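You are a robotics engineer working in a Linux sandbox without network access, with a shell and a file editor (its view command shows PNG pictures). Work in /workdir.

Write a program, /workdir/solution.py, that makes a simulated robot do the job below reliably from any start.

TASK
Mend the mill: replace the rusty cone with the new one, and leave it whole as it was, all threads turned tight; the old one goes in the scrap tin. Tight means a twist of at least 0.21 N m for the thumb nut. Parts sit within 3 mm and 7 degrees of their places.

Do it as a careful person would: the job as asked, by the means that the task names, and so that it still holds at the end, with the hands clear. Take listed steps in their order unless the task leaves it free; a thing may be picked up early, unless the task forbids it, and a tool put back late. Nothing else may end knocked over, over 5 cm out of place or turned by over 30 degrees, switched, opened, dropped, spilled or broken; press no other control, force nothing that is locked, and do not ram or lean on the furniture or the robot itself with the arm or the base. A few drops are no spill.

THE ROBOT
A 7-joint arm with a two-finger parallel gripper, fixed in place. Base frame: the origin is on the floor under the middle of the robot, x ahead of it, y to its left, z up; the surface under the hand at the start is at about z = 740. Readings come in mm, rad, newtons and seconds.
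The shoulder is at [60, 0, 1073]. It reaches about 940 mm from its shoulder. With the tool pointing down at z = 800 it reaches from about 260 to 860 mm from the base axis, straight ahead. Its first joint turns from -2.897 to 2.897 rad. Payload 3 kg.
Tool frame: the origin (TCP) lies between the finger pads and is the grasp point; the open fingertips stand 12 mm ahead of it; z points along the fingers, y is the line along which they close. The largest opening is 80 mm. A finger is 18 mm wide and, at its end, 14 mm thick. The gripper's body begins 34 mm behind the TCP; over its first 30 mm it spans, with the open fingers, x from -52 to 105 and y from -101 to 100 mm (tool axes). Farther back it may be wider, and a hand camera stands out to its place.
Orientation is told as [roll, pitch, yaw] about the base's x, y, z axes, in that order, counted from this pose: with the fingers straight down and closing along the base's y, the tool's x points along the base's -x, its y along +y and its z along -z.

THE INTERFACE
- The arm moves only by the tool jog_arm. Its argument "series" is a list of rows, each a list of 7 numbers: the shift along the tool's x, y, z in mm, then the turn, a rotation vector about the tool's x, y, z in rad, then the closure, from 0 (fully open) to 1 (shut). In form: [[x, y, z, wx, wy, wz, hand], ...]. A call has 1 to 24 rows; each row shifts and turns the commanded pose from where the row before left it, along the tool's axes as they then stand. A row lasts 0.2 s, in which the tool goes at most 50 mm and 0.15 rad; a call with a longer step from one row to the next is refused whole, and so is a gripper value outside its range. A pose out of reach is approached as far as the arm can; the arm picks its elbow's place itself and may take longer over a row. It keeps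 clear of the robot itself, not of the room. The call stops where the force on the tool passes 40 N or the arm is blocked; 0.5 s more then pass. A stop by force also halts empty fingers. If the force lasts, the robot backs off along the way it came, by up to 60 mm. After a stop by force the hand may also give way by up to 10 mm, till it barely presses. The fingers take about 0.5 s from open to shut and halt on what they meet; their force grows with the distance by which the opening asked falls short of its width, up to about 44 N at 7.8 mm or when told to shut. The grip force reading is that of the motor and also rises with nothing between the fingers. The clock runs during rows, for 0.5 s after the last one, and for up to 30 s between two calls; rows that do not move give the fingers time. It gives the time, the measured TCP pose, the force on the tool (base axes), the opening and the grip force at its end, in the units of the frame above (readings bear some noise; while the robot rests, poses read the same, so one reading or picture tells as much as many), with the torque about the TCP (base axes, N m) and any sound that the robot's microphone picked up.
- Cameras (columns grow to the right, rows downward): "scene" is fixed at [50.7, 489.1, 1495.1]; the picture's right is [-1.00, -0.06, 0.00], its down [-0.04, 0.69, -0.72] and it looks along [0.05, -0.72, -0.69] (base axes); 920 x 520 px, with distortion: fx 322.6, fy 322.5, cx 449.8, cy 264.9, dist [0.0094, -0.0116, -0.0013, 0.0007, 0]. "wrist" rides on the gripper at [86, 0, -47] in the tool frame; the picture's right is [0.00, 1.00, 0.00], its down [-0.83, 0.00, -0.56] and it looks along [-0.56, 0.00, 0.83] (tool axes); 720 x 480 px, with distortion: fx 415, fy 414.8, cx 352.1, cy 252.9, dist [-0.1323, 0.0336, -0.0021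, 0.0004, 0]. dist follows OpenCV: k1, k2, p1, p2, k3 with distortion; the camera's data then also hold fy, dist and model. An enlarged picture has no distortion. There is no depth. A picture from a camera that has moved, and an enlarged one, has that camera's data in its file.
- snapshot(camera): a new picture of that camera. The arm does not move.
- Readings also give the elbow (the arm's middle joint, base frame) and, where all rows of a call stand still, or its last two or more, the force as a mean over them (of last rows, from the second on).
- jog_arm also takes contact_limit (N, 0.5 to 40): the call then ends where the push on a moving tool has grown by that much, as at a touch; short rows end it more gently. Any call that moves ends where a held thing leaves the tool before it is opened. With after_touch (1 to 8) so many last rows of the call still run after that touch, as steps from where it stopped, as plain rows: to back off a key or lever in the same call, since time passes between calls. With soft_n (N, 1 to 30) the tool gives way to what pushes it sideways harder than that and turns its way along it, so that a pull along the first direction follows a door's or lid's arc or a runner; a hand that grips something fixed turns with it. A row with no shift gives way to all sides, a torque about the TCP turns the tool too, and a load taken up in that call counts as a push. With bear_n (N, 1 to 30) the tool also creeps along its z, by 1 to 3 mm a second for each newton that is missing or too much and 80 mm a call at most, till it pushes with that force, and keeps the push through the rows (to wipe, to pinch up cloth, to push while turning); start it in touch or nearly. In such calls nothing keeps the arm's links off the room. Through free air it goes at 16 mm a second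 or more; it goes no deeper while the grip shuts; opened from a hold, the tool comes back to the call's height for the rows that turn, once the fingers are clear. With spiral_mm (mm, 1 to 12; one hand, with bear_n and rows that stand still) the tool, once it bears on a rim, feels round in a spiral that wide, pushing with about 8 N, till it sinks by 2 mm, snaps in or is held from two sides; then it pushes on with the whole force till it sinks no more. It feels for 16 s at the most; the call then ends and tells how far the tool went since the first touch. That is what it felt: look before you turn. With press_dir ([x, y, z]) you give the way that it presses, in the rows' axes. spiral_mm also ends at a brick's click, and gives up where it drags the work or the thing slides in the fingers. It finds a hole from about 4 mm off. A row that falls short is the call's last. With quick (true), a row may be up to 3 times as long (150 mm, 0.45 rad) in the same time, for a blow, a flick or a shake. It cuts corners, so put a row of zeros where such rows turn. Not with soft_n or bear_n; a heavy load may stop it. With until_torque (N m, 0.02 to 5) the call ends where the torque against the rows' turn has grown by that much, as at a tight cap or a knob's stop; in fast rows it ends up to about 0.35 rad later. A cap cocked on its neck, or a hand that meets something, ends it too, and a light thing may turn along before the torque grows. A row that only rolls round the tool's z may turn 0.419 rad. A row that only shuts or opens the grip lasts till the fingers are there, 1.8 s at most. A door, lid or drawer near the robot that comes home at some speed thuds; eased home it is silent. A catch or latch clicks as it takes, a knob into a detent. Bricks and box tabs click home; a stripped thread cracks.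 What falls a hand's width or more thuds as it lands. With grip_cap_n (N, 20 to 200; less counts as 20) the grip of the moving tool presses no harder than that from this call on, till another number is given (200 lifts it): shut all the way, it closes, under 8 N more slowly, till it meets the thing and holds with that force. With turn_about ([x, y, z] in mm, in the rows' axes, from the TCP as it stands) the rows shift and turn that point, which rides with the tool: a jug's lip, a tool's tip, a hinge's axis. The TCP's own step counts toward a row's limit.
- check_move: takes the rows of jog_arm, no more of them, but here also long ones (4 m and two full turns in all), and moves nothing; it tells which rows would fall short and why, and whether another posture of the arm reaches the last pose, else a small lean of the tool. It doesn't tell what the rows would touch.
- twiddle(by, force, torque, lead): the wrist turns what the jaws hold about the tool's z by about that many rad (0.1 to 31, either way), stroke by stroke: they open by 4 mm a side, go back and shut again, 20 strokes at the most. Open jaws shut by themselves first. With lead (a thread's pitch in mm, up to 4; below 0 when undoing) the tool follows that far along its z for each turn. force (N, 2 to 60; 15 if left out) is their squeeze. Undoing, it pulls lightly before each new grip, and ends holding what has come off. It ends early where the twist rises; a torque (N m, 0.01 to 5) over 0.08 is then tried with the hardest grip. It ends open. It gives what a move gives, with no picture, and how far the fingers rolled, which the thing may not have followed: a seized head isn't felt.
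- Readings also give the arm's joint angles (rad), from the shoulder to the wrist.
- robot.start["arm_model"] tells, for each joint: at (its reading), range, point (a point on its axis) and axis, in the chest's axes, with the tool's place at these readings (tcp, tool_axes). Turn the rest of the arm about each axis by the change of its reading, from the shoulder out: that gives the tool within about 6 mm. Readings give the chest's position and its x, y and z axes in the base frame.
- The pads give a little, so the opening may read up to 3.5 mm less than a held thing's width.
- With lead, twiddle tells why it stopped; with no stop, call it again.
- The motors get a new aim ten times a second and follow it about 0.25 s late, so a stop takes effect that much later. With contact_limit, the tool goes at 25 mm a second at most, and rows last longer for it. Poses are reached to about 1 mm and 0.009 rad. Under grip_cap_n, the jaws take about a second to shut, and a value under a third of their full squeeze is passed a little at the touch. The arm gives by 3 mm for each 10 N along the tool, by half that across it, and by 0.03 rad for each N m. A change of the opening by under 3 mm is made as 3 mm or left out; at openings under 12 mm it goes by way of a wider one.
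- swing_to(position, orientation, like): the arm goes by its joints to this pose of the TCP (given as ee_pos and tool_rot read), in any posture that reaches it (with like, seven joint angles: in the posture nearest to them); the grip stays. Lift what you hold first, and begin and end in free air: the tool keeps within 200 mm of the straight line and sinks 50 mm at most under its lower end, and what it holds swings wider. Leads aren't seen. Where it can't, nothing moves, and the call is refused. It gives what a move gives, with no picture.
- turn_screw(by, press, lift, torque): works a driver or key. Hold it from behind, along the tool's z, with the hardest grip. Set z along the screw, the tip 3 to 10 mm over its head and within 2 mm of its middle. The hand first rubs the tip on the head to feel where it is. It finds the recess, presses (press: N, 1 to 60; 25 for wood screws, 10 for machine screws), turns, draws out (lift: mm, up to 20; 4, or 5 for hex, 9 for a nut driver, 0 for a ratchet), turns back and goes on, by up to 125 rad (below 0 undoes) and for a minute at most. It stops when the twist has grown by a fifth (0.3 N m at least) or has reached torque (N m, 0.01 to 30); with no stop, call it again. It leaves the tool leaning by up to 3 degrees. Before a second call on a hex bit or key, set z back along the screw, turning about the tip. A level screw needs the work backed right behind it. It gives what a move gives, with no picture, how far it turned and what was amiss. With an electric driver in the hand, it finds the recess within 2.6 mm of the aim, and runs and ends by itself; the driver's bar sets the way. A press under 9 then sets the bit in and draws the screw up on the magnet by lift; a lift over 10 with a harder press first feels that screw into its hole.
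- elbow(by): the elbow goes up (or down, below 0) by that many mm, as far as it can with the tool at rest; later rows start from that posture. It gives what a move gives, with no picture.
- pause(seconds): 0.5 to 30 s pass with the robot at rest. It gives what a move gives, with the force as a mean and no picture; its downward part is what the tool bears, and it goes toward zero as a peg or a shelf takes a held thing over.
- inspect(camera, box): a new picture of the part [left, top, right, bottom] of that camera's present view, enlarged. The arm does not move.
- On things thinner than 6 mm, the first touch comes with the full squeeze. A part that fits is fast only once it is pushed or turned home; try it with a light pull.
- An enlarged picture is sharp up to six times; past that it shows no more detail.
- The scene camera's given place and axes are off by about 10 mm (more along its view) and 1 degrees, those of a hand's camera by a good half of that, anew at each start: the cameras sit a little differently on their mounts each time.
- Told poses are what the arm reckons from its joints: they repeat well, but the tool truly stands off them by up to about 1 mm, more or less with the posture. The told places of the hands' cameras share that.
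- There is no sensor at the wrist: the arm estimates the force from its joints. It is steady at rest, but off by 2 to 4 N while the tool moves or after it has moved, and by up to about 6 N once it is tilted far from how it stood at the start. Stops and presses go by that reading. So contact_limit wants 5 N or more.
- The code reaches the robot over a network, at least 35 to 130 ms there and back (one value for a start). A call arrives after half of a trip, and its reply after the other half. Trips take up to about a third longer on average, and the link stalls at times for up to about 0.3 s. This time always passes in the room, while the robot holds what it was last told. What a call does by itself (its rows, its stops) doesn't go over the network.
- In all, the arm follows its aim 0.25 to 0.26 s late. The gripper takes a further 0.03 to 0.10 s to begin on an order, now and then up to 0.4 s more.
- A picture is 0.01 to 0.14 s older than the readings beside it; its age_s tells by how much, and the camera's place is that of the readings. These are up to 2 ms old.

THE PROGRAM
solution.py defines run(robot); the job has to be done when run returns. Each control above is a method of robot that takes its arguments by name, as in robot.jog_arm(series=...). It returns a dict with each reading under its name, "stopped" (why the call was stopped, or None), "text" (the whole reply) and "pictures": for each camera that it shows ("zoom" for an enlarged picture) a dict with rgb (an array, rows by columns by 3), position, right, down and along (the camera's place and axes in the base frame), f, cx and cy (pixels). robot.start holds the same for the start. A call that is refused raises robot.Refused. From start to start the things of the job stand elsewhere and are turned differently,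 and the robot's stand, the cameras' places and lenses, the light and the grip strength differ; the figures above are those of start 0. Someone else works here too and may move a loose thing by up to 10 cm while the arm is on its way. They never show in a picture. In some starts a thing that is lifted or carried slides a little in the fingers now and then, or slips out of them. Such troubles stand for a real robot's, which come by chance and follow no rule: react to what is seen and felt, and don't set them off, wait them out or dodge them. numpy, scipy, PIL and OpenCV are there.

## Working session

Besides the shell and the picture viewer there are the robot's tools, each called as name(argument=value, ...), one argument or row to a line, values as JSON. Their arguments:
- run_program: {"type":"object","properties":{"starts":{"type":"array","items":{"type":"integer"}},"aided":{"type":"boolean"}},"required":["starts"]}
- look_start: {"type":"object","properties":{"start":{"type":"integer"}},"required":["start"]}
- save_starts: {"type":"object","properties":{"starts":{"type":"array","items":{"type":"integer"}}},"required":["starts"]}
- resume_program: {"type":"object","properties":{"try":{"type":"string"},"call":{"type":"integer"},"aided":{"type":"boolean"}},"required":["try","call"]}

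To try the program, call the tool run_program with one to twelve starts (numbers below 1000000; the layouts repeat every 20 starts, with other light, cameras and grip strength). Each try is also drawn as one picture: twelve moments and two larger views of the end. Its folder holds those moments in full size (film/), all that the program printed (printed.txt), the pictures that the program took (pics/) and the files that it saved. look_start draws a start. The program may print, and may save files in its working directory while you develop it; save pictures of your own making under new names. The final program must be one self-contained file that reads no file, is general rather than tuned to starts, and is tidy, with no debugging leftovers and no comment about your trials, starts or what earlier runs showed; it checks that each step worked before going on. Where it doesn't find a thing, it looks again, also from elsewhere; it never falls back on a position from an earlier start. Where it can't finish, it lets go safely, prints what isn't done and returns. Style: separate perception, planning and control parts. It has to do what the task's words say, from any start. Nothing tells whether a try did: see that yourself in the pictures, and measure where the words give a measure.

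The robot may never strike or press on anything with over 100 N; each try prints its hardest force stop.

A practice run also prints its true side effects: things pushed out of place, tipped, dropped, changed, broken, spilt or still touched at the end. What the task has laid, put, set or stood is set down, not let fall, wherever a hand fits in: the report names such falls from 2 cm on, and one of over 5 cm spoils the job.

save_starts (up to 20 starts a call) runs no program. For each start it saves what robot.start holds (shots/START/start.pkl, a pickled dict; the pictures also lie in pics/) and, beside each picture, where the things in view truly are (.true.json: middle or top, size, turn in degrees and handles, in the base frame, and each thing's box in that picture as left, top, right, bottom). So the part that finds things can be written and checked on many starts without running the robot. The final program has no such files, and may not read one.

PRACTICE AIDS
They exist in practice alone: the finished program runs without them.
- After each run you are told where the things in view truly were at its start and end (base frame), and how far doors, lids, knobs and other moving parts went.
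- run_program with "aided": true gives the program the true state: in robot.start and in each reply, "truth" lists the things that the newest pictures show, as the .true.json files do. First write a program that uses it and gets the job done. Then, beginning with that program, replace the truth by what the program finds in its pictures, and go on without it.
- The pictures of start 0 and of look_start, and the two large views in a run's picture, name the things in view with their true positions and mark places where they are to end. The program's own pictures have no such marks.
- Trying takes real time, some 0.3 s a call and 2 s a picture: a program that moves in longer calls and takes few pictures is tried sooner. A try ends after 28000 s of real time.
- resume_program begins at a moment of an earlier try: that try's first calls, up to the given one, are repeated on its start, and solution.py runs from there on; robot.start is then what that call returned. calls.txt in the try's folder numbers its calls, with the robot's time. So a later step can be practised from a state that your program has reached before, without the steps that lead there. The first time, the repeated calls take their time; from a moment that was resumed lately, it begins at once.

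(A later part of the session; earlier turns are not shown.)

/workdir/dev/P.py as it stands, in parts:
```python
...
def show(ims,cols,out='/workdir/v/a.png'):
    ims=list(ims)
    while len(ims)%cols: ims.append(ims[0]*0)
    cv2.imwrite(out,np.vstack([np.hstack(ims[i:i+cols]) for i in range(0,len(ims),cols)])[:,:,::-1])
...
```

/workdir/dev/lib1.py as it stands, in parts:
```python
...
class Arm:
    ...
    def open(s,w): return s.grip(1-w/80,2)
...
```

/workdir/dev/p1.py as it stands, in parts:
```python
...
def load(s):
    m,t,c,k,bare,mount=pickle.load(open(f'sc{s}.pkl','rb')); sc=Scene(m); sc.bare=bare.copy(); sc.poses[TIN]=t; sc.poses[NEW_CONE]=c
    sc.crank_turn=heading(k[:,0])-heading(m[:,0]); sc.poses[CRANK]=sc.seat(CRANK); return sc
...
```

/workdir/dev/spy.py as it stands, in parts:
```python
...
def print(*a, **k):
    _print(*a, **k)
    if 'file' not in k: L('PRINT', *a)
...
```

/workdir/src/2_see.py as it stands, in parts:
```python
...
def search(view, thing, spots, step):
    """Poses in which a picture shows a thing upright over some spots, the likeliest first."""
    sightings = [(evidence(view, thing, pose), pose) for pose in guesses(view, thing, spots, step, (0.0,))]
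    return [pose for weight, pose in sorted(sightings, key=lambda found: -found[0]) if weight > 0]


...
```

```bash
cd /workdir; for f in dev/mk.sh dev/spy.py dev/drop.py dev/sum.sh dev/ev.sh dev/mv.sh dev/pv.py dev/P.py dev/p1.py dev/ed.py dev/res.py dev/resume.py; do echo "=== $f"; cat $f; done; ls runs | tail -30; df -h /workdir | tail -1
```

```text
=== dev/mk.sh
#!/bin/bash
# mk.sh [extra files]: build solution.py from the pieces
cd /workdir; python3 - "$@" <<'P'
import sys,glob
s='\n\n\n'.join(open(f).read().strip('\n') for f in sorted(glob.glob('src/[0-9]*.py')))+'\n'
open('solution.py','w').write(s+''.join(open(f).read() for f in sys.argv[1:]))
P
python3 -m py_compile solution.py
=== dev/spy.py


# ---------------- dev wrapper ----------------
import time as _time, traceback as _tb, json as _json, pickle as _pk
np.set_printoptions(precision=1, suppress=True, linewidth=200)
_LOG = open('log.txt', 'w'); _TR = {}; _S = {'t': 0, 'n': 0, 'pic': 0, 'job': None}
_NAMES = {'thumb nut': 'thumb nut', 'crank': 'mill crank', 'hopper': 'seed hopper', 'lid': 'hopper lid', 'feed worm': 'feed worm', 'housing': 'mill housing',
          'grinding ring': 'grinding ring', 'new cone': 'cone', 'rusty cone': 'rusty cone', 'scrap tin': 'scrap tin'}
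_MID = {'thumb nut': (0, 0, 9), 'crank': (31, 0, 17), 'hopper': (0, 0, 28), 'lid': (0, 0, 12), 'feed worm': (0, 0, 27.5), 'housing': (0, 0, 26),
        'grinding ring': (0, 0, 13), 'new cone': (0, 0, 12), 'rusty cone': (0, 0, 12), 'scrap tin': (0, 0, 4)}
def L(*a):
    print('%6.1f #%d' % (_S['t'], _S['n']), *a, file=_LOG, flush=True)
def _err(th, pose):
    t = _TR.get(_NAMES.get(th.name))
    if t is None: return ''
    return 'err %s tilt %s/%.0f yaw %s/%.0f%s' % (apply(pose, _MID[th.name]) - t['centre'], t.get('tilt'), np.degrees(np.arccos(min(1, pose[2, 2]))), t.get('yaw'), np.degrees(heading(pose[:, 0])), '' if t['n'] >= _S['n'] - 1 else ' OLD')
class _Proxy:
    def __init__(s, r): s._r = r; s.start = r.start; s.Refused = r.Refused
    def __getattr__(s, name):
        f = getattr(s._r, name)
        def call(**kw):
            if _S['n'] > _S.get('limit', 1100): raise KeyboardInterrupt('call limit')
            rep = f(**kw); _S['n'] += 1; _S['t'] = rep.get('time', _S['t'])
            for t in rep.get('truth', []):
                if 'centre' in t: _TR[t['name']] = dict(t, n=_S['n'])
            if name == 'snapshot': _S['pic'] += 1
            elif name == 'check_move':
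                if 'would fall short' in rep: L('   check_move', str(rep['would fall short'])[:300])
            else:
                o = {k: v for k, v in kw.items() if k != 'series'}
                L('     .', name, len(kw.get('series', [])), o or '', rep['ee_pos'], rep['tool_rot'], 'F', rep['wrist_force'], 'w', rep['width'], 'g', rep['gripper_force'], (rep['stopped'] or '')[:140], rep.get('fingers rolled', ''), rep.get('heard', ''))
            return rep
        return call
def _wrap(cls, name, before=None, after=None):
    f = getattr(cls, name)
    def g(s, *a, **k):
        if before: before(s, *a, **k)
        r = f(s, *a, **k)
        if after: after(s, r, *a, **k)
        return r
    setattr(cls, name, g)
for _n in ('take', 'set_down', 'seat', 'find', 'bring', 'work_in', 'recover', 'screw_on', 'unscrew', 'review'):
    _wrap(Job, _n, lambda s, *a, _n=_n, **k: L('==', _n, *[getattr(x, 'name', x) for x in a]))
def _conf(s, r, view, th):
    p = s.poses.get(th); look = mill_with(s.parts(SEATED)) if th is MILL else th
    L('  confirm', th.name, r, 'pic', _S['pic'], *(() if p is None else (p[:3, 3], 'sup %.2f' % support(s.alone(view, th, s.spot_of(th)), look.shape(p), p)[0], s.place_of(th) if isinstance(th, Part) else '%.1f' % np.degrees(heading(p[:, 0])), _err(th, p))))
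_wrap(Scene, 'confirm', after=_conf)
def _rec(s, r, views, th, spot):
    p = s.poses.get(th) if r else None; t = _TR.get(_NAMES.get(th.name))
    L('  recognise', th.name, r, 'pics', _S['pic'] - len(views) + 1, len(views), 'spot', spot, *(('true', t['centre'], t['tilt'], t['yaw']) if t else ()), *(() if p is None else ('sup', np.array([100 * marks(s.alone(v, th, spot), s.looks(th), s.fit(v, th, p))[0] for v in views]).round(), s.place_of(th) if isinstance(th, Part) else '', _err(th, p))))
    _pk.dump(({t.name: p for t, p in _S['poses'].items()}, s.corner, np.packbits(s.bare), s.crank_turn, _S['job'].mount, th.name, spot, _S['pic'], len(views), t), open('rec%d.pkl' % _S['pic'], 'wb'))
_wrap(Scene, 'recognise', lambda s, *a: _S.update(poses=dict(s.poses)), _rec)
def _chg(s, r, view, before, th):
    t = _TR.get(_NAMES.get(th.name)); k = [b for _, b in _S['job'].references].index(before)
    L('  changes', th.name, 'pic', _S['pic'], 'ref', k + 1, [tuple(int(v) for v in p) for p in r[:4]], 'true', t and t['centre'])
    _pk.dump(({t.name: p for t, p in s.poses.items()}, s.corner, np.packbits(s.bare), s.crank_turn, _S['job'].mount, th.name, k + 1, _S['pic'], t), open('chg%d.pkl' % _S['pic'], 'wb'))
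_wrap(Scene, 'changes', after=_chg)
_hp = held_pose
def held_pose(view, part, tool, grip):
    r = _hp(view, part, tool, grip)
    L('  held', part.name, 'pic', _S['pic'], 'NONE' if r is None else 'moved %s sup %.2f %s' % ((r - grip)[:3, 3], support(view, part.solids, tool @ r)[0], _err(part, tool @ r)), '| nominal', _err(part, tool @ _S['job'].grip).split('tilt')[0])
    return r
def _dump(s, *a, **k):
    sc = s.scene; _pk.dump(({t.name: p for t, p in sc.poses.items()}, sc.corner, np.packbits(sc.bare), sc.crank_turn, s.mount), open('state%d.pkl' % _S['n'], 'wb'))
_wrap(Job, 'bring', _dump)
_wrap(Job, '__init__', lambda s, r: _S.update(job=s))
_wrap(Job, 'lower', after=lambda s, r, st: L('  lower', s.part.name, '%.1f' % r))
_wrap(Job, 'review', after=lambda s, r: L('  crank error %.1f' % np.degrees(s.scene.crank_error())))
_print = print
def print(*a, **k):
    _print(*a, **k)
    if 'file' not in k: L('PRINT', *a)
_RESUME = None
def _load(s):
    f, step, n = _RESUME; _S['n'] = n
    poses, corner, bare, ct, mount = _pk.loads(f); names = {t.name: t for t in (*STACK, NEW_CONE, TIN, MILL)}
    sc = Scene(poses['mill']); sc.corner = corner; axes = [span(st, st + 1280, CELL) for st in corner]; sc.cells = grid(*axes, [sc.table]).reshape(len(axes[0]), -1, 3)
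    sc.poses = {names[k]: p for k, p in poses.items()}; sc.bare = np.unpackbits(bare)[:sc.bare.size].reshape(sc.bare.shape); sc.crank_turn = ct
    s.scene = sc; s.planner = Planner(sc); s.mount[:] = mount; s.home = set(sc.parts(SEATED)) - {CRANK}
_run = run
def run(robot):
    t0 = _time.process_time()
    if _RESUME:
        Job.survey = _load
    try: _run(_Proxy(robot))
    except (Exception, KeyboardInterrupt) as e:
        L(_tb.format_exc()); _print('CRASH', repr(e)[:200], _tb.format_exc().split('\n')[-4])
    L('cpu', _time.process_time() - t0)
=== dev/drop.py

# ---- dev: let go of parts in mid-carry, to practise finding them
import os as _os
_RNG = np.random.default_rng(int.from_bytes(_os.urandom(4), 'little'))
_DROPS = {'n': 0, 'which': set(_RNG.choice(np.arange(1, 17), 3, replace=False).tolist())}
_S['limit'] = 900
_travel = Job.travel
def _bring_count(s, *a): _DROPS['n'] += 1
_wrap(Job, 'bring', _bring_count)
def travel(s, goal):
    if s.part and _DROPS['n'] in _DROPS['which']:
        corners = s.planner.route(s.arm.aim, goal, s.points(), level=True)
        if corners is not None and s.arm.can_follow(corners):
            _DROPS['which'].discard(_DROPS['n'])
            ends = [s.arm.aim, *corners]; lens = np.array([np.linalg.norm((b - a)[:3]) for a, b in zip(ends, ends[1:])]); d = _RNG.uniform(0.1, 0.9) * lens.sum()
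            for a, b, l in zip(ends, ends[1:], lens):
                if d < l: s.arm.move(a + (b - a) * d / l); break
                if l > 1: s.arm.move(b)
                d -= l
            L('DROP', s.part.name, s.arm.stance[:3]); s.arm.hand(min(s.arm.width + 9, 80)); raise Mishap('dropped')
    _travel(s, goal)
Job.travel = travel
=== dev/sum.sh
#!/bin/bash
# sum.sh RUN : the notable lines of each try
for d in /workdir/runs/$1_*; do echo "--- $(basename $d)"; grep -E 'PRINT|== (find|work_in)|crank error|Error|cpu|False|check_move' $d/log.txt | cut -c1-${2:-170} | head -${3:-14}; done
=== dev/ev.sh
#!/bin/bash
# ev.sh RUN FROMCALL TOCALL [pattern] : compact events
grep -v '     \. ' /workdir/runs/$1*/log.txt | awk -v a=$2 -v b=$3 '{n=substr($2,2)+0} n>=a && n<=b' | grep -E "${4:-.}" | cut -c8- | sed 's/  */ /g; s/ on the table//; s/recognise/R/; s/pics //; s/confirm/C/; s/thumb //g; s/Trying again: //; s/\[ /[/g; s/ yaw [^ ]*$//; s/spot \[[^]]*\] //' | cut -c1-${W:-150}
=== dev/mv.sh
#!/bin/bash
# mv.sh RUN FROMCALL TOCALL : moves
awk -v a=$2 -v b=$3 '{n=substr($2,2)+0} n>=a && n<=b' /workdir/runs/$1*/log.txt | cut -c8- | sed "s/  */ /g; s/ \. jog_arm//; s/{'contact_limit': \([0-9]*\).0}/L\1/; s/{'grip_cap_n': \([0-9]*\).0}/G\1/; s/, /,/g; s/stopped in row/row/; s/the force on the tool changed.*/TOUCH/; s/'press_dir[^]]*\]//" | cut -c1-${W:-170}
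=== dev/pv.py
import sys,glob,cv2,numpy as np
# pv.py RUN n n n : tile wrist pictures (numbers as in log 'pic n')
d=glob.glob('/workdir/runs/'+sys.argv[1]+'*')[0]; fs=sorted(glob.glob(d+'/pics/*wrist.png'),key=lambda f:int(f.split('/')[-1].split('_')[0]))
off=1 if fs and fs[0].split('/')[-1].startswith('000') else 0
ims=[]
for a in sys.argv[2:]:
    im=cv2.imread(fs[int(a)-1+off]); cv2.putText(im,a,(5,25),0,0.9,(0,255,0),2); ims.append(cv2.resize(im,(540,360),interpolation=cv2.INTER_AREA) if len(sys.argv)>6 else im)
c=3 if len(ims)>4 else 2
while len(ims)%c: ims.append(ims[0]*0)
cv2.imwrite('/workdir/v/a.png',np.vstack([np.hstack(ims[i:i+c]) for i in range(0,len(ims),c)]))
=== dev/P.py
import sys,glob,json,time,os
os.environ['OPENBLAS_NUM_THREADS']='1'
sys.path.insert(0,'/workdir/dev')
for f in sorted(glob.glob('/workdir/src/[0-9]*.py')): exec(compile(open(f).read(),f,'exec'))
np.set_printoptions(precision=2,suppress=True,linewidth=200)
def loadpic(f):
    d=json.load(open(f[:-4]+'.json')); d['rgb']=cv2.imread(f)[:,:,::-1].copy(); return d
def runpics(d): return [loadpic(f) for f in sorted(glob.glob(d+'/pics/*wrist.png'),key=lambda f:int(f.split('/')[-1].split('_')[0]))]
def draw(view,bodies,z=2,crop=None,size=None):
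    im=cv2.resize(view.rgb,None,fx=z,fy=z,interpolation=cv2.INTER_CUBIC); allp=[]
    im[cv2.resize(view.clear,None,fx=z,fy=z)<0.5]//=2
    for solids,pose in bodies:
        _,px,n=image_edges(view,solids,np.linalg.inv(view.pose)@pose,4.0); allp.append(px)
        for p in px: cv2.circle(im,tuple(((p+0.5)*z*8-4).round().astype(int)),7,(0,255,255),-1,cv2.LINE_AA,3)
    if crop is not None:
        p=allp[0]; c=(p.min(0)+p.max(0))/2*z; h=int((np.ptp(p,axis=0).max()/2+crop)*z)
        im=cv2.getRectSubPix(im,(2*h,2*h),tuple(map(float,c)))
    return cv2.resize(im,size,interpolation=cv2.INTER_AREA) if size else im
def show(ims,cols,out='/workdir/v/a.png'):
    ims=list(ims)
    while len(ims)%cols: ims.append(ims[0]*0)
    cv2.imwrite(out,np.vstack([np.hstack(ims[i:i+cols]) for i in range(0,len(ims),cols)])[:,:,::-1])
NOM=np.eye(4); NOM[:3,:3]=Rotation.from_matrix(np.array([[0,1,0],[-0.827,0,-0.5625],[-0.5625,0,0.827]]).T).as_matrix(); NOM[:3,3]=(85.8,0,-47.3)
def nofingers(v,w=80,margin=6):
    t=v.told@np.linalg.inv(NOM); return v.without(*(apply(t,finger(sd,w)) for sd in(-1,1)),margin=margin)
import pickle
def state(f):
    poses,corner,bare,ct,mount=pickle.load(open(f,'rb')); names={t.name:t for t in (*STACK,NEW_CONE,TIN,MILL)}
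    sc=Scene(poses['mill']); sc.corner=corner; axes=[span(st,st+1280,CELL) for st in corner]; sc.cells=grid(*axes,[sc.table]).reshape(len(axes[0]),-1,3)
    sc.poses={names[k]:p for k,p in poses.items()}; sc.bare=np.unpackbits(bare)[:sc.bare.size].reshape(sc.bare.shape); sc.crank_turn=ct; return sc,mount
=== dev/p1.py
from P import *
import pickle
def load(s):
    m,t,c,k,bare,mount=pickle.load(open(f'sc{s}.pkl','rb')); sc=Scene(m); sc.bare=bare.copy(); sc.poses[TIN]=t; sc.poses[NEW_CONE]=c
    sc.crank_turn=heading(k[:,0])-heading(m[:,0]); sc.poses[CRANK]=sc.seat(CRANK); return sc
def pic(sc):
    h=np.maximum(sc.clutter(),sc.tops(sc.poses)); return np.dstack([np.clip(h*1.2+(h>0)*50,0,255)]*3).astype(np.uint8)[80:480,100:540]
if __name__=='__main__':
  ims=[]
  for s in map(int,sys.argv[1:]):
    sc=load(s); pl=Planner(sc); cur=stance_at((560,200,1050),0.5,0); t0=time.time(); out=[]
    def go(g,pts,level=False):
        global cur
        r=pl.route(cur,g,pts,level)
        if r is None: out.append('NOROUTE'); pickle.dump((cur,g,pts,level,{t.name:p for t,p in sc.poses.items()}),open('/tmp/nr.pkl','wb'))
        elif len(r)>3: out.append('via')
        cur=g
    def move(part,place):
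        fm=place==SEATED; o=pl.taking(part,fm,cur)[1]; re=False
        if o is None and fm: o=pl.taking(part,False,cur)[1]; re=True; place=ON_TABLE
        if o is None: out.append(part.name+' NO TAKE'); return False
        st,op,_=o; pts=hand_points(op); v=pl.vantage(sc.middle(part),190,cur,pts,st)
        if v is None: out.append('NOVANT')
        else: go(v,pts)
        go(pl.hover(st,pts),pts); grip=np.linalg.inv(tool_pose(st))@sc.poses.pop(part)
        pts=np.vstack([hand_points(part.hold[2]),apply(grip,part.bulk)]); globals()['cur']=pl.hover(st,pts)
        p=pl.seating(part,grip,cur) if place==SEATED else pl.putting(part,grip,place,cur,re)
        if p is None: out.append(part.name+' NO PUT'); return False
        go(pl.hover(p,pts),pts,True); sc.poses[part]=tool_pose(p)@grip
        az=lambda q:q[3]-heading(q[:3]-SHOULDER)
        out.append('%s[%.1f/%.1f s%.1f>%.1f/%.1f s%.1f]'%(part.name[:4]+('*' if re else ''),az(st),st[4],strain(st),az(p),p[4],strain(p))); return move(part,SEATED) if re else True
    ok=all(move(p,ON_TABLE) for p in STACK[:0:-1]) and move(OLD_CONE,IN_TIN); ims.append(pic(sc))
    ok=ok and all(move(p,SEATED) for p in (NEW_CONE,*STACK[1:]))
    print(s,ok,round(time.time()-t0),' '.join(out))
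  show(ims,4)
=== dev/ed.py
def sub(f,*pairs):
    f='/workdir/src/'+f; s=open(f).read()
    for a,b in pairs:
        assert s.count(a)==1,(f,a,s.count(a)); s=s.replace(a,b)
    open(f,'w').write(s)
def swap(f,start,end,new):
    f='/workdir/src/'+f; s=open(f).read(); assert s.count(start)==1,(start,s.count(start)); i=s.index(start); j=s.index(end,i+1) if end else len(s)
    open(f,'w').write(s[:i]+new+s[j:])
=== dev/res.py
import sys,zlib,base64,re
run,step=sys.argv[1],int(sys.argv[2])
import glob,os
sys.path.insert(0,'/workdir/dev')
lines=[l for l in open(glob.glob(f'/workdir/runs/{run}*')[0]+'/log.txt') if '== bring' in l]
l=lines[step] ; n=int(re.search(r'#(\d+)',l).group(1)); first=int(sys.argv[3]) if len(sys.argv)>3 else 0
d=glob.glob(f'/workdir/runs/{run}*')[0]
b=base64.b64encode(zlib.compress(open(f'{d}/state{n}.pkl','rb').read())).decode()
open('/workdir/dev/resume.py','w').write(f"\nimport zlib,base64\n_RESUME=(zlib.decompress(base64.b64decode('{b}')),{step+first},{n})\n")
print(l.strip()); print(os.path.basename(d),n); print(open(d+'/calls.txt').read().split('\n')[n-1])
=== dev/resume.py

import zlib,base64
_RESUME=(zlib.decompress(base64.b64decode('eJztnXuMHVd9x2d21h47sjNOSlNHpcwCSXErZExKRakcn21MMcKqE6XwB6HCb7wu9u6y3iV143gmxPHGytIgcSOqCmq7UUqV8gehtDSR4E7k0IS2aqBRpbQR8kRpY1QhPH4QX2cnMz2PeZ7HzNwzJ7Wbzlf27t6ZuZ/7m3O+5zdnzpyZ644+svJHGtaae3trFkb37923r7dww+Tc/umDa7funJrZvXb/3L7ZvdtnZrYf7C2s2Dqze+fU5IHZmbmds70v9xaW4C17C+bkLrLJl3ubtQd6G/Udvfnenb01m/XNo5tHj/Ymliws2TV7cHo3etPIZ36rd+xBst5Y0Nf3tmzZ8rEYCv/YrM32dhzb6F743Y03X4zPgm2Pv/G92x/6LNASfe2Tm4Lzf31kfAdZ3v95sl26/vyNRz/34m/vG9e4CsA/Lr/h9RvH5gXr8+16MIyF5Qd2zmyfHpvdO9mbGJ0w0b5NLC/v2XUw1ofuuHPFTesf7b//7bcvfPD1s/2U8r1f+bXLf/Dk0fFkOUi3S9d/44mH/uw737hHUayzE3P7d4xNzs0KY722XPYT13NL/p//6WePPfG2n4DVf/ytPzp3/X9l0T7znb/6h3PH7htPloN0u3T9zsMbjqy+46CavblmZu7A7MEx6LbdlUV/7uN///0j86/2H1nxq1u++uSrWTAfmIsXn37u6HiyvJ9ul67vr1//7R/8JVv0MdZZEux4w2CXTe6+uz7Ui4lTd1KOPp44ensbRz/3YLNQV+6Z2Tu5a+/knjH4e09lvKIW+OdUC3ztzYzXnJiaO1AX6fkkgh01ueISFem5JpGeaBjp8s/s3r1r7O6pmf2NSnXrkHmtUawPHmsW6y9MTE1P754Zu3vv7MTY3tkDY/v27rpyUXsNo14Ck/HkZyvjPPjE3PuCPzzZX1zz+5duWTwL/uP+V5d94j1T/TTOX1x/46cP/svZ/o1/Yn3sq0dP9te/8N6b/u3bT/VTz376u/++61NPPtV/14ce/Yvvb1oL1r535Yu3vpCkg1ULjeKcYwMcgS9uOrZxlXfCfuzIFz4w7s65j41fOOihzZmtf+/kcw/gXD33/uJx8hDvOHnbyeeqQ7oycq90AJ06KZZ+pQP4X9eyKx3AW1ZdyXbq1KlTp06dOnVSq9ErHUCnTp06derUqVOnt5hGrnQAnTp16tSpU6cro/jVl177cf8/B9dzx5uGH4Ry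4lQvfR79PN2HP6LYuZSvoPTGtatWiXm26G2V2vKjEwKeJcWDuyDgmZK8WMAzZHmeACjL8wU8R5IXlChLs7+AJO9iudiycG1JXrmC9eylogp20gClK9gt8UAaoK6GZ2cV7kjyvBLPzAoUSPL8Es/IFtiSvLIB9azGZTPCgKrgNEDZCg7LPJAGKFvBVMZCu0kClORRhjazj3AkeS5dwUmAthIe3s2oTQV7TAUTE8lmBJ+p4BgXqqxhyoZOdjOQr2DK0MluylcwZWgjixrI8ehDcJwGaMvx6EOwkwYoW8EULw1LuoIpQ6c+DmQzAmXobDdlDUMZOgvrnCSPMrR0okpFGVo6UaUKx/gVLCva0LKJSsST7rqkonjSXY1UlKFbV7BHTVQHLXmUoVtXMG3AthVMZVT5vmSigmHsQEUFl3Y1bF/Bee0SL/db8jxlRUeUG6Z10WEVMqASXsGAjgpewYBAMc9WwSsYum1bI8p5rZMpVm5oNQbMDa3GgAXDqOY5KniFCgaKebYKXqGC1RiQzoBtdbVnQNUGLGQYRzEPqOBd9QbMDaPGgLlh3noGDDm71MaAA04IbTLggOexFgYc8DzRwoADnidaGHDAq8MWBgx5ddjCgBGvDtv0AXl12MaALqcO22RAj1OHbTKgz6vDnDe0AQNeHeaGvjoNmBvmajAgy2vTB3SrDc1+WI18nidaGDDg8VplQI7HWmTAkOexFgaMeR5rYcDY5bylzSHY47ylTQb0OW9pcwgOOG9pkwEHvBBaZMCQF0KLDBjxQmhlQE4IrQzICaFNBvSqDe0My/OrDQ2G5Q2qDW0Py4t4u9TCgLHLWyZvwPgSZ5nXwoA85Ya+OscBCzxHBa9gaKCCp/wsuI0BeWpjQJ6udgPmvP8fBlQ9EF3gKTFgoYGoMWDOU2PAvIGoMWDeQNQYsGBoRwWvYGigglcwtK2C1xmwpToDttPVbsACT40Bc56eLmi144wBSaB9WR5twAiDeUPWzcQYEIN5Q9ZD82z0+hUMDqTdWDA0qodQdxFYfnZXwdAmfukjcCDtHsqAoTaNwIF8unFLBoy0dQg8kE8PBQPepvVjbzUCD+TTQ8GAyHohmgOOeLKtpDxdzIxPIQOG8s25PFvHiF/WyDRr2eMJNVsnHmADatIVTE3vcgbjqOxc+Qou80CIS9HDvH57nkXmtvpopyOpRlfmmQilo1q34kiqTmhekBjQlMxaZZ6BeciAJneQZViehg0EYtKKQXuegxbY0DA6f1SuVi7Nw3N5fWRoTwEPxPGfmjHJgIEMz6MNiDVAkUZ9CZ5PGwYrrG5wA/GqgMvjXbTznSbxUbw07/F4jfxNT1dMFnMuAnKvkzGipysmizkXAZsdpej5rU4aDJPxw2ZHFYoH0mCYnQubdTopQ1vZmzl70uQoRRnQyN7ssHvShEcZJt1NTuG7jRKO0DDMm71GPNYwp8mbbXpL3mUZVrRhQLyCpC0mGN5lGY5oXkhq2WOCachjDKMJjNbwAODRhtEE3RfuZR5WTMYq1HJJDQ8oVAXruAAc3pbNuulMRhDzmvUKKd4h9MPmbci7zsjdrKR1pJY58qUqWBPyGp430bdcaCIDRs0qhG7BmsiA8cBA9wXL8AQl/zT879QCK3in2a37tTyXw0uiuJ/dmvMRlHwOz04+ymG2PlvL41VwwvPs2nez4lVIYkBXps9GtWD8XO3EaZ6Ck4alqH4SA3pSJ4blCjbD3DC8K7318ko8o5ABfSkeZRjMJ7xoXoZHGQa/BjKgRFQfAYQteZQBbe714iEU0bzXnHbAMq/9WKX3pvLaj33SBmwr2oBtRRuwLY8xYEsxBmwr1QZ0S7z2V1fKBmx/NYQyDGjLowzT+uoF/z7oei0Klgvug1bGcxry3hCtKBumsaOFvUHKMI0d7TTjNa6QvmC5L1khpwXLBafV0lJ+H7SYF9gyQIoHCjwFfcBiAx5Ipa+yoYt+keOVDVjcRbmBY1/IC6V4zKNSCjwgwaMMWFgTSfEoAzrFj5LA0RlQJqSyVPPKBrRb88QGlFPZgO37lGIDyklsQDlFinn0w6Ja88qGAa155Qqu7xKFNZvQ125rdamaWealBgwra6Zq9KlsGD1batdHylUo4Mk2Pb4Bm12W4YprwEDVw51AxgOSPI9nQGWTEcyMp2YyQmLAhpeNeAp5vBaTEcqGQVH147jFZISiYfQ+Cdhu8bAoZj7gIJmMIMvLDUiKLMgmI8ipYMA0PjwZQZZXMKCT8FTNhgHoNTKQ08KA9HxAPG7X8LolT/R8wEgjhlEwfcpMX1t4coOkcsMY6WuTTG6QU24YPeUZbTIqbUA/mY4ly6MNiF7XTW6oEm1AZCAnkm8gtAEHGpkNo+AJrhgRYrCX8CKnBa9gQD9pcIG2dVhgzjPS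12Y2uSHQlgzLyw1dMGB6R3IwfMujDehpeCZRlg6HBdL3hGADxoV0OGRbpg3oYbCbu3FIIG1AH4O9PL0Ouct0BiSG9ovxacM0F3oGM5nQGxTKD00pHQKY80idvvTD5yFoJM55h7Lgmyg3IJtUCA94wwALBmTeQgrXJpssdRrx/HpeugkTP08FAzJHXcI7nO1CE2BYyytsYg/F482Y0ki+HgJYwYsSG+WbNDiQ5oZhGirhvbvIu6a2a1PLGwduAVjbmr18Uy7PiE2vyKvbZT/f0mF5I7DW7xuKV3FXHORZpENdFP2pYp5Nr4OedHX+M22FKmbAkNqW1FLxtOdEvQfLnw4Dtkqr9FIO+nDSzO9rylumrcpLCC24P7WA+Tr88bmEVzEPgCruYjnCv43nEwv4qCD1pcnESF98mGJ52Q7DHTXOkBykk802fil7qLIt4LGzQ4wCzzpTqrLrV5PAAnHGpq80FBoe5OkvpzwdnT1pXyAGHIhPUlieVuBpG9N2bMINR9Begxh/hKghc57i7xR46G35mt9JllSc9HB4gKwJU56brRkbhz/QjJ2KCnYZnp3w4J+uGRdyxlJtDBbi5+PKB22yPKvAs4tFbA3Q9z18czt/gmkij+GZWUnoONbMMOgR+oZ2x9h2/lNhiIQGhG82MS8t4msx0922Gm7BmRCaSGhAHMzdhSLBX22hB+tWaNpl7lNhsmKihJcvMjyiMF4HC4/7VJg0DFoO/pwo+zMr4vUauaEKzZkZwjAAl8PhjOenK2y8Eh0IomEMY+e8D6JLlgG1kkxiEvE8AW8D+tOKj1NVZp3D4wLeEAa0cp4dP0xVmZm+AgIea0Bs6IFN0DZVZbiDZB0WZ1TWgEYen4kvSeerQnxCCz/mZ0MYkOTgDQSNeG4enWfHroHmuQnnznEMiOMDhAeKRWwfD+AJsh7CT/SFfS2Wh2IKME8/bEdF3uUAjahEt5LZn3y5DA9k9YGs62Q841SIR1RAH93d15xno/gSnhnlDQR9ZQUaUTHQBkMY2sr2l1R2aikDzxKOyAacyZtEPsMzC/FpRR7Al4fJBj4Q8FgDlngfyj/xuOegy68uuZ1xa2OeXthfcsZJdHpgxi4aUbkHbnDaFvBYQ+Mys93klZPxpkLL8tCIyr1wg0vPiyqE4WklHoi/lPIiw/XMZGq+aDKMwNB+xrMzR4HQ8PCICtrVUMjzGB4o1Ae5gw9pdJ4M6SVT852heHl8ZsrTQzKikkzNPy7isRnQKpafkfLgyU1g2tDHJEM+OxQvj09LC1iPddhdH4BkAucFEY9r6Dw+LXXiyArchG18N8aieCIA14AFXioddjngmueTpkafr+Ti8XyWp42YqOmcIXNknIHdmKdz49PsM64dOReS66KhMEN7zDsdbnwxar3O5Tgi4/PCDM3ybMhjl8I9sRaPw4bx7KX4lTgWZmi/Mc81BigNQNjLZL4/VzwDehyec8HVBpti/H0VAf7HF2sYkxsfgE5dj0oNWm/goH9NeQaXZ11Evd4Yj02HttiAvEM6hzdq/qvmWjgZ2KiZQKRALM8JWN4zZqSNm+7S78bxqTiGRSIcxnNZ3oss7zZ0d5HumbD5Po1unhBP/WKLCvyE5e3AmWubEYDYR4YRdzl8hmc9w/LeSTKhPrDjAB6kHHGXg9On9LKRxExj+G6lcQ02XJgE4T8hj5MBOX6+BZ4wwf3VAEAZIaqYGM8xoMvy1mmb4E/gwu5VBF1oiaeScQzI2d8R7QDcXxBYpx+G3Y4z8+KpZLzv2mN5hnaPi85ajfjZACbrlytuaXOb8HTtVvQz0G7Hq1YdFo9LM2UF4+DwkiOTSVZZ64WGZt7Li09zHbIfRuKv/ikRj3PTDxuf5oJk2RH4/1pXs4Y4BHPjs5PtLE8z533NFE4Q5lSwzYs5MaoVaOYr3GdDV/DY+DQb8tBXTcI49XOV307SML70G+TgfocVgybcYRhOfBkPxhbByraFPK8Rz0z2w0SP+QVexXUW9s0mZ3+LPPs499nLiTjDOhxe2rVEt6maD1dNXhqOh28r3ch9VnIizkkNh6fjch4lN1XpVZeyOcNEQt4I5KE476qam8G+eZpdpKX15njpApFc5r3rqnjJb3EBesx7ed/h6iSFkDUe0Dy+ZTxeUm9pohE72ue8mxVIE8wgGV8U8ni3UYp5aNQJN0hhBXMyaknjhJckBNTgzMor7Nz7ZHMt9fEvO+GhBmegtwhbnOjrbhOZgYF+WYlPdcTDbxHxRF93m8gewFPpPMEgno7/dkQ8t45Hvqkx2Qz9Ft8b3oAX4oHE7FwYNTh89AQinlfNi1CV4pFs8tpLGokt4vnVvHgeX2ApXSJHhhEautKA77Ph6T1CFT/WJM8HEqjSgACF8axXSCxaYhihoSsNiIZ5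4/PTZZ5e/V2alTzUkzq/B/VOi0vdqgkjbhUPnZuee5Ti4ckOQp4nxul4COLyoodPMTPhDONI8eAJDDxL9XGPKBP+DmUg4vlVvBDyQlgZFmMDW8Sryqh4NlZoD1yTsYGQV2VoPPo1gAZmeVKGdmI0RAZ7BAZjq2EO6QWeidajZ5G7jXn0lgWB2MTXjVydsYGYNy7mWTC9oKmpEctLG9zpeGX8qSg8nfPoLUtBnCFXfTXGVuZ0FB9K927VqBbFeOD33ke9iv3Vk/qPPa5NV1jHPpL+vW6l5ryBHgNTqSQAxy8mmPzjii9GtKVODQ23KsSLA9CoI+HWbWAn8Q2a8WqV8kK7rmPSTBaxuxMp4hkJL2YTjBwvwjwQz9d0dBpKn8XXR+34lBqepiXXM5+u6Tg11jvQDyv2VfFwd9mEBxJXDQ89DBJdzeOMS0tpBP2ABzpLEY/ICXA/VZmsga6UBzv1J1TytIh7XievDauV4sodGAUCqtpvylPV3t4knlNz4jOs6k58huf5SnmOct4lVy1v0eONfMgKdjy8UbU833TV8Ww0FcRTxwNoKoiaPgeWjc5E1fJiTWGOAaijrTAnoPj8bDhRDS/gdqLlhAYSBkBdhVi153rDiZxeqatgs/bccTgZZOaLMp5OHgPjKuSh69yqcPgJ90BhfJAXmSrjc+JoRGV8qPCchgfhsWY8t2knq0lXEZ1pWg3bR91ZOhJ6+io7qsPX0gbbmPjRo814ev0meIKioSwfjIzjUU5l/jM9fJ2qfgCjoYyL+Jeqkzh80U3DF5QV8RR3n7XDinlNLN/p/7ZU9u+RVPbvkUYU85qkyaHkKuaNK+ZtU8wbU8xTO6TTqVOnTp06derUqVOnTp06dXprqDfb27Gpf/nmv5s9bD0yMTphbtYe6E0sn+/d2VuzWd88unn0aG/iumMb3Y9/6x3LfhqfBb/xNyedW368Dez75EMfveuBKTB4fMN/hx/+Ze+6++76zS++bXtff+Gjl38Atxv54dsfv+Fdh8AvfR1M7frIKu+nM1+55vCeqf43//bmr0/++qH+z5/09T7c7vgti9OrnsJPUKlQAFCgs721/wN8qm+s')),13,400)
022_start0
022_start1
022_start2
022_start3
022_start4
022_start5
022_start6
022_start7
022_start8
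022_start9
023_start0
024_start0
025_start0
026_start0
027_start1
027_start4
027_start5
027_start7
027_start8
027_start9
028_start10
028_start11
028_start12
028_start13
028_start14
028_start15
028_start16
028_start17
028_start18
028_start19
/dev/vda        252G  3.0G   79G   4% /
```

```bash
cd /workdir; grep -h "held" runs/027_*/log.txt runs/028_*/log.txt | sed 's/  */ /g' | grep -v NONE | awk '{print}' | python3 -c "
import sys,re,collections,numpy as np
D=collections.defaultdict(list)
for l in sys.stdin:
    m=re.search(r'held (.*) pic (\d+) moved \[(.*?)\] sup ([\d.]+) err \[(.*?)\].*nominal err \[(.*?)\]',l)
    if not m or 'OLD' in l: continue
    f=lambda s:np.array(s.split(),float)
    D[m.group(1)].append((np.linalg.norm(f(m.group(3))[::2]),float(m.group(4)),np.linalg.norm(f(m.group(5))),np.linalg.norm(f(m.group(6)))))
for k,v in D.items():
    v=np.array(v); print(k,len(v),'moved>1',(v[:,0]>1).sum(),'sup',np.percentile(v[:,1],[5,50,95]).round(2),'err',np.percentile(v[:,2],[50,90,100]).round(1),'nom',np.percentile(v[:,3],[50,90,100]).round(1))
"; grep -h "held" runs/027_*/log.txt runs/028_*/log.txt | grep -c NONE; ls runs/028_start17 | head -30; ls runs/028_start17/pics | head
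```

```text
thumb nut 101 moved>1 27 sup [0.46 0.66 0.91] err [ 1.1  7.1 11.2] nom [1.  1.9 4.8]
hopper with its lid 26 moved>1 3 sup [0.36 0.73 0.83] err [0.9 1.6 1.9] nom [0.6 1.6 1.9]
feed worm 54 moved>1 5 sup [0.38 0.65 0.79] err [1.1 1.8 9.6] nom [0.8 1.3 1.7]
housing 44 moved>1 3 sup [0.69 0.82 0.88] err [0.9 1.4 3.9] nom [0.8 1.3 3.9]
grinding ring 45 moved>1 4 sup [0.74 0.86 0.93] err [0.9 1.2 1.7] nom [0.8 1.7 3.4]
rusty cone 36 moved>1 2 sup [0.45 0.57 0.64] err [0.9 1.6 2.2] nom [1.3 1.9 2.4]
new cone 31 moved>1 2 sup [0.3  0.42 0.56] err [0.9 1.7 3. ] nom [0.8 1.2 1.6]
crank 23 moved>1 4 sup [0.27 0.49 0.62] err [ 1.4  2.4 11.2] nom [ 1.2  2.2 11.4]
lid 22 moved>1 0 sup [0.49 0.57 0.68] err [0.8 1.6 3.1] nom [0.8 1.3 2.5]
hopper 24 moved>1 2 sup [0.3  0.44 0.57] err [0.9 1.7 4.4] nom [0.7 1.2 1.6]
48
calls.txt
chg106.pkl
chg60.pkl
chg79.pkl
chg92.pkl
film
film.png
log.txt
pics
printed.txt
rec105.pkl
rec109.pkl
rec112.pkl
rec115.pkl
rec118.pkl
rec121.pkl
rec124.pkl
rec127.pkl
rec20.pkl
rec63.pkl
rec68.pkl
rec82.pkl
rec9.pkl
rec95.pkl
solution.py
state110.pkl
state132.pkl
state156.pkl
state179.pkl
state203.pkl
000_scene.json
000_scene.png
000_wrist.json
000_wrist.png
003_wrist.json
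003_wrist.png
007_wrist.json
007_wrist.png
011_wrist.json
011_wrist.png
```

View /workdir/start0/pics/000_wrist.png

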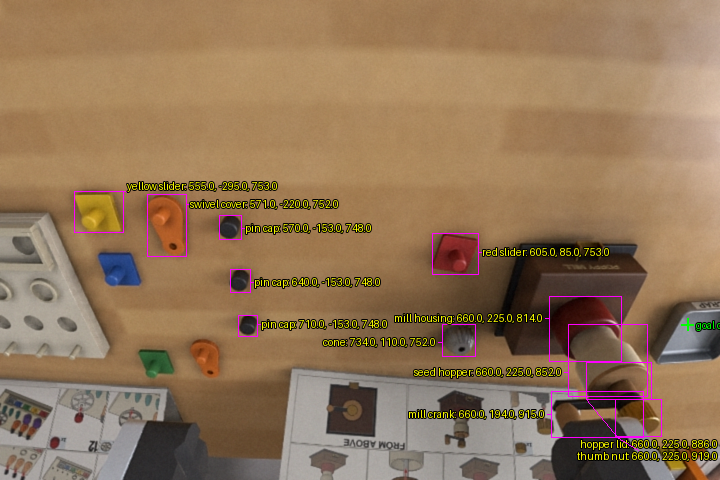

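```bash
cd /workdir; cat > dev/hn.py <<'E'
from P import *
import re
rows=[]
for d in sorted(glob.glob('/workdir/runs/027_*')+glob.glob('/workdir/runs/028_*')):
    for l in open(d+'/log.txt'):
        m=re.search(r'held (.*) pic (\d+) (NONE|moved \[(.*?)\] sup ([\d.]+) err \[(.*?)\]).*nominal err \[(.*?)\]',l)
        if m and 'OLD' not in l:
            f=lambda s:None if s is None else np.array(s.split(),float)
            rows.append((d,m.group(1),int(m.group(2)),f(m.group(4)),f(m.group(6)),f(m.group(7))))
pickle.dump(rows,open('/tmp/held.pkl','wb'))
for r in rows:
    if r[1]=='thumb nut' and (r[4] is None or np.linalg.norm(r[4])>2.5 or np.linalg.norm(r[5])>2.5): print(r[0][-11:],r[2],r[3],r[4],r[5])
E
cd dev; python3 hn.py
```

```text
/027_start7 69 [ 3.1 -0.3 -2.6] [-0.1  2.   3.2] [ 0.5 -0.8  0.1]
/027_start8 72 [ 2.8  0.  -2.8] [0.7 1.4 2.4] [-0.9 -0.9 -0.4]
/027_start8 73 [0.  0.4 0. ] [2.2 0.8 3.3] [-0.6 -0.   0.5]
/027_start9 12 [-0.1  0.3 -0.2] [-0.2  1.   2.3] [0.2 0.9 1.5]
/027_start9 65 [ 2.6 -0.1 -1.8] [-1.7  1.7  3.8] [-0.3  0.4  0.9]
028_start14 104 None None [ 1.1 -0.7 -0.3]
028_start14 105 None None [-0.4 -1.  -0.9]
028_start14 106 None None [ 0.5 -0.5 -0.9]
028_start14 109 None None [ 1.1 -0.4 -0.3]
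028_start14 110 [ 0.3 -0.   0.5] [ 0.5 -0.6  1.9] [ 0.7 -0.8  2.4]
028_start14 119 None None [ 0.6 -0.2 -0.3]
028_start15 11 None None [-0.6 -0.   0.5]
028_start15 12 None None [-0.5  0.1  0.2]
028_start15 87 [-9.1  0.2  5. ] [ 0.8  8.1 -4.3] [ 0.3 -1.   0.7]
028_start15 92 [-8.1 -0.3  4. ] [ 2.2  5.9 -3.3] [-0.1 -1.8  0.7]
028_start15 93 [0.1 0.  0.2] [ 1.9  6.2 -3. ] [-0.4 -1.5  1.2]
028_start15 101 [-9.1 -0.6  6.1] [-7.2 -5.8 -5.5] [ 0.2 -0.4  0.6]
028_start15 102 [-0.1 -0.  -0.3] [-9.5 -1.2 -5.8] [-0.4 -0.2  0.1]
028_start15 106 [-6.1 -0.3  3.7] [ 2.3 -5.6 -2.9] [0.1 0.1 0.8]
028_start15 107 [0.1 0.1 0.2] [ 2.8 -6.1 -3.4] [ 0.1 -0.7  0.4]
028_start15 115 [-7.9  0.1  5.9] [-5.2 -5.6 -4.4] [ 0.7 -0.3  1.5]
028_start15 116 [0.1 0.2 0.2] [-6.9 -2.  -4.1] [ 0.8 -0.1  2.1]
028_start15 120 None None [0.1 0.  0.5]
028_start15 121 None None [-0.3 -0.3  0.8]
028_start15 129 [-8.1 -0.4  6.2] [-2.2  6.1 -3.8] [ 0.3 -1.6  2.4]
028_start15 130 [0.5 0.6 1.1] [-2.4  5.8 -2.7] [ 0.5 -1.2  4.6]
028_start15 134 None None [-0.3 -0.7  0.7]
028_start15 135 [-7.8 -0.4  4.1] [ 7.1  1.2 -3.3] [-0.5 -0.5  0.7]
028_start17 100 [ 5.1  0.2 -6.1] [-0.3 -4.7  5.6] [ 0.3  0.4 -0.5]
028_start18 12 [ 0.  -0.3  0. ] [-2.4  0.4 -0.6] [-1.7  0.6 -1.6]
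```

```bash
cd /workdir/dev; cat > hn2.py <<'E'
from P import *
rows=pickle.load(open('/tmp/held.pkl','rb'))
ims=[]; cache_={}
sel=[r for r in rows if r[1]=='thumb nut']
import random
want=[('7_start7',68),('7_start7',69),('7_start8',72),('7_start8',73),('7_start9',12),('7_start9',65),('start14',104),('start14',105),('start15',11),('start15',12),('start15',87),('start15',92),('start15',93),('start15',101),('start15',102),('start15',129),('start15',130),('start17',100),('start17',101),('start18',12)]
for k,n in want:
    d=[r[0] for r in rows if r[0].endswith(k)][0]
    fs=sorted(glob.glob(d+'/pics/*wrist.png'),key=lambda f:int(f.split('/')[-1].split('_')[0]))
    im=cv2.imread(fs[n])[:,:,::-1]; c=im[200:440,210:500].copy(); cv2.putText(c,k[-7:]+' %d'%n,(3,15),0,0.5,(0,255,0),1); ims.append(c)
show(ims,5)
E
python3 hn2.py
```

```text
(no output)
```

View /workdir/v/a.png

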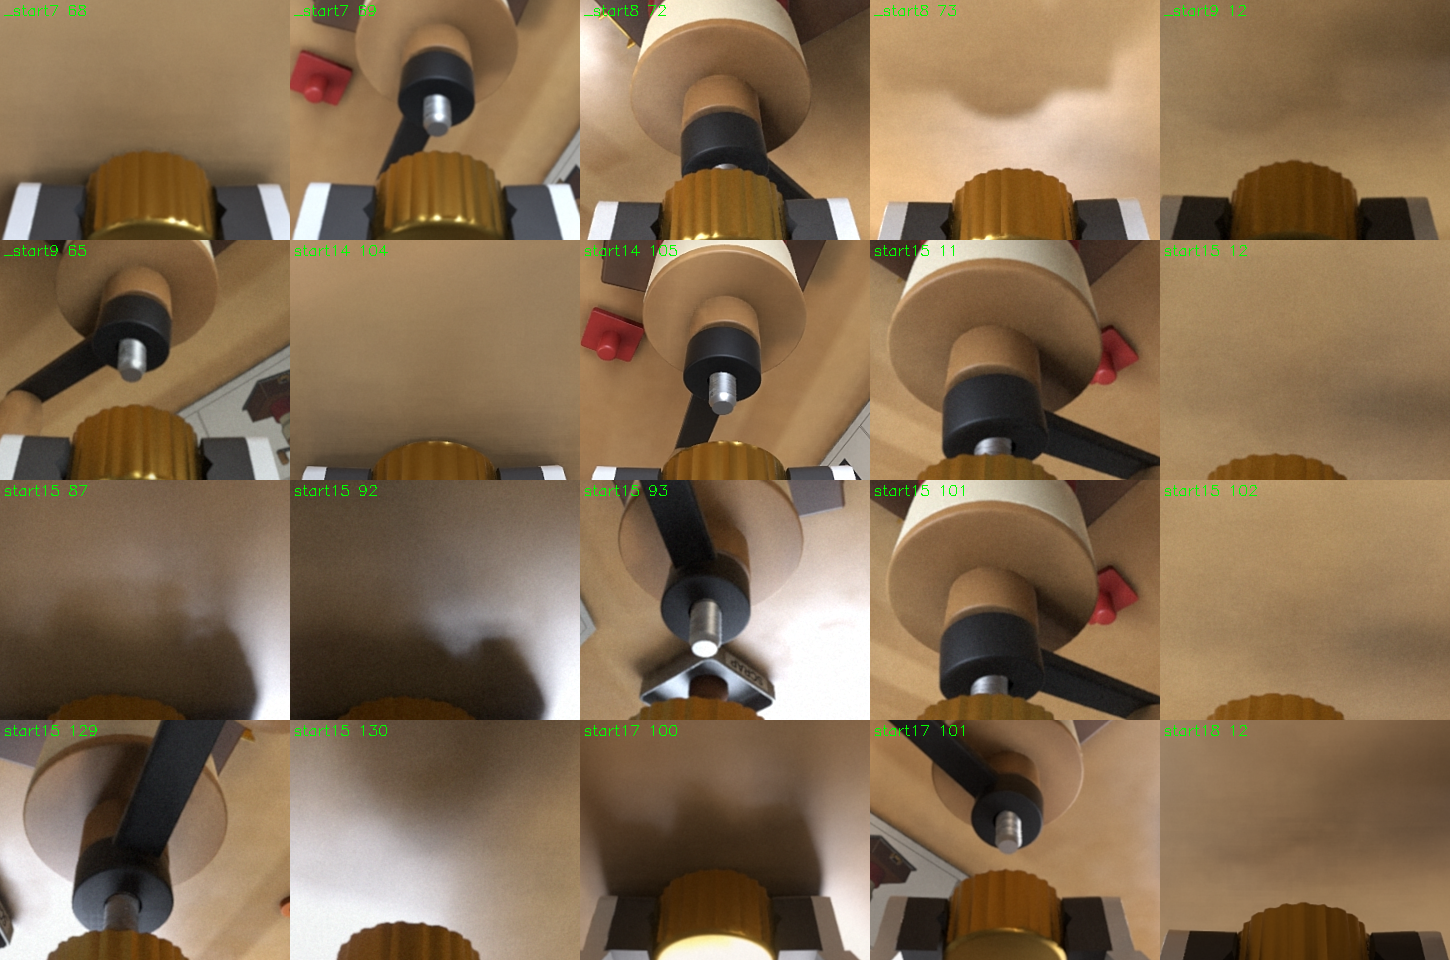

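```bash
cd /workdir/dev; sed -i 's/c=im\[200:440,210:500\]/c=im[320:480,210:500]/' hn2.py; python3 hn2.py; grep -h '"fy"\|"cy"' -r ../runs/028_*/pics/003_wrist.json | head -0; for d in ../runs/028_* ../runs/027_*; do python3 -c "
import json;d=json.load(open('$d/pics/000_wrist.json'));print('$d'[-11:],d['f'],d['cx'],d['cy'],d['dist'][:2])"; done
```

```text
028_start10 415.0 352.1 252.9 [-0.1323, 0.0336]
028_start11 415.0 352.1 252.9 [-0.1323, 0.0336]
028_start12 415.0 352.1 252.9 [-0.1323, 0.0336]
028_start13 415.0 352.1 252.9 [-0.1323, 0.0336]
028_start14 415.0 352.1 252.9 [-0.1323, 0.0336]
028_start15 415.0 352.1 252.9 [-0.1323, 0.0336]
028_start16 415.0 352.1 252.9 [-0.1323, 0.0336]
028_start17 415.0 352.1 252.9 [-0.1323, 0.0336]
028_start18 415.0 352.1 252.9 [-0.1323, 0.0336]
028_start19 415.0 352.1 252.9 [-0.1323, 0.0336]
/027_start1 415.0 352.1 252.9 [-0.1323, 0.0336]
/027_start4 415.0 352.1 252.9 [-0.1323, 0.0336]
/027_start5 415.0 352.1 252.9 [-0.1323, 0.0336]
/027_start7 415.0 352.1 252.9 [-0.1323, 0.0336]
/027_start8 415.0 352.1 252.9 [-0.1323, 0.0336]
/027_start9 415.0 352.1 252.9 [-0.1323, 0.0336]
```

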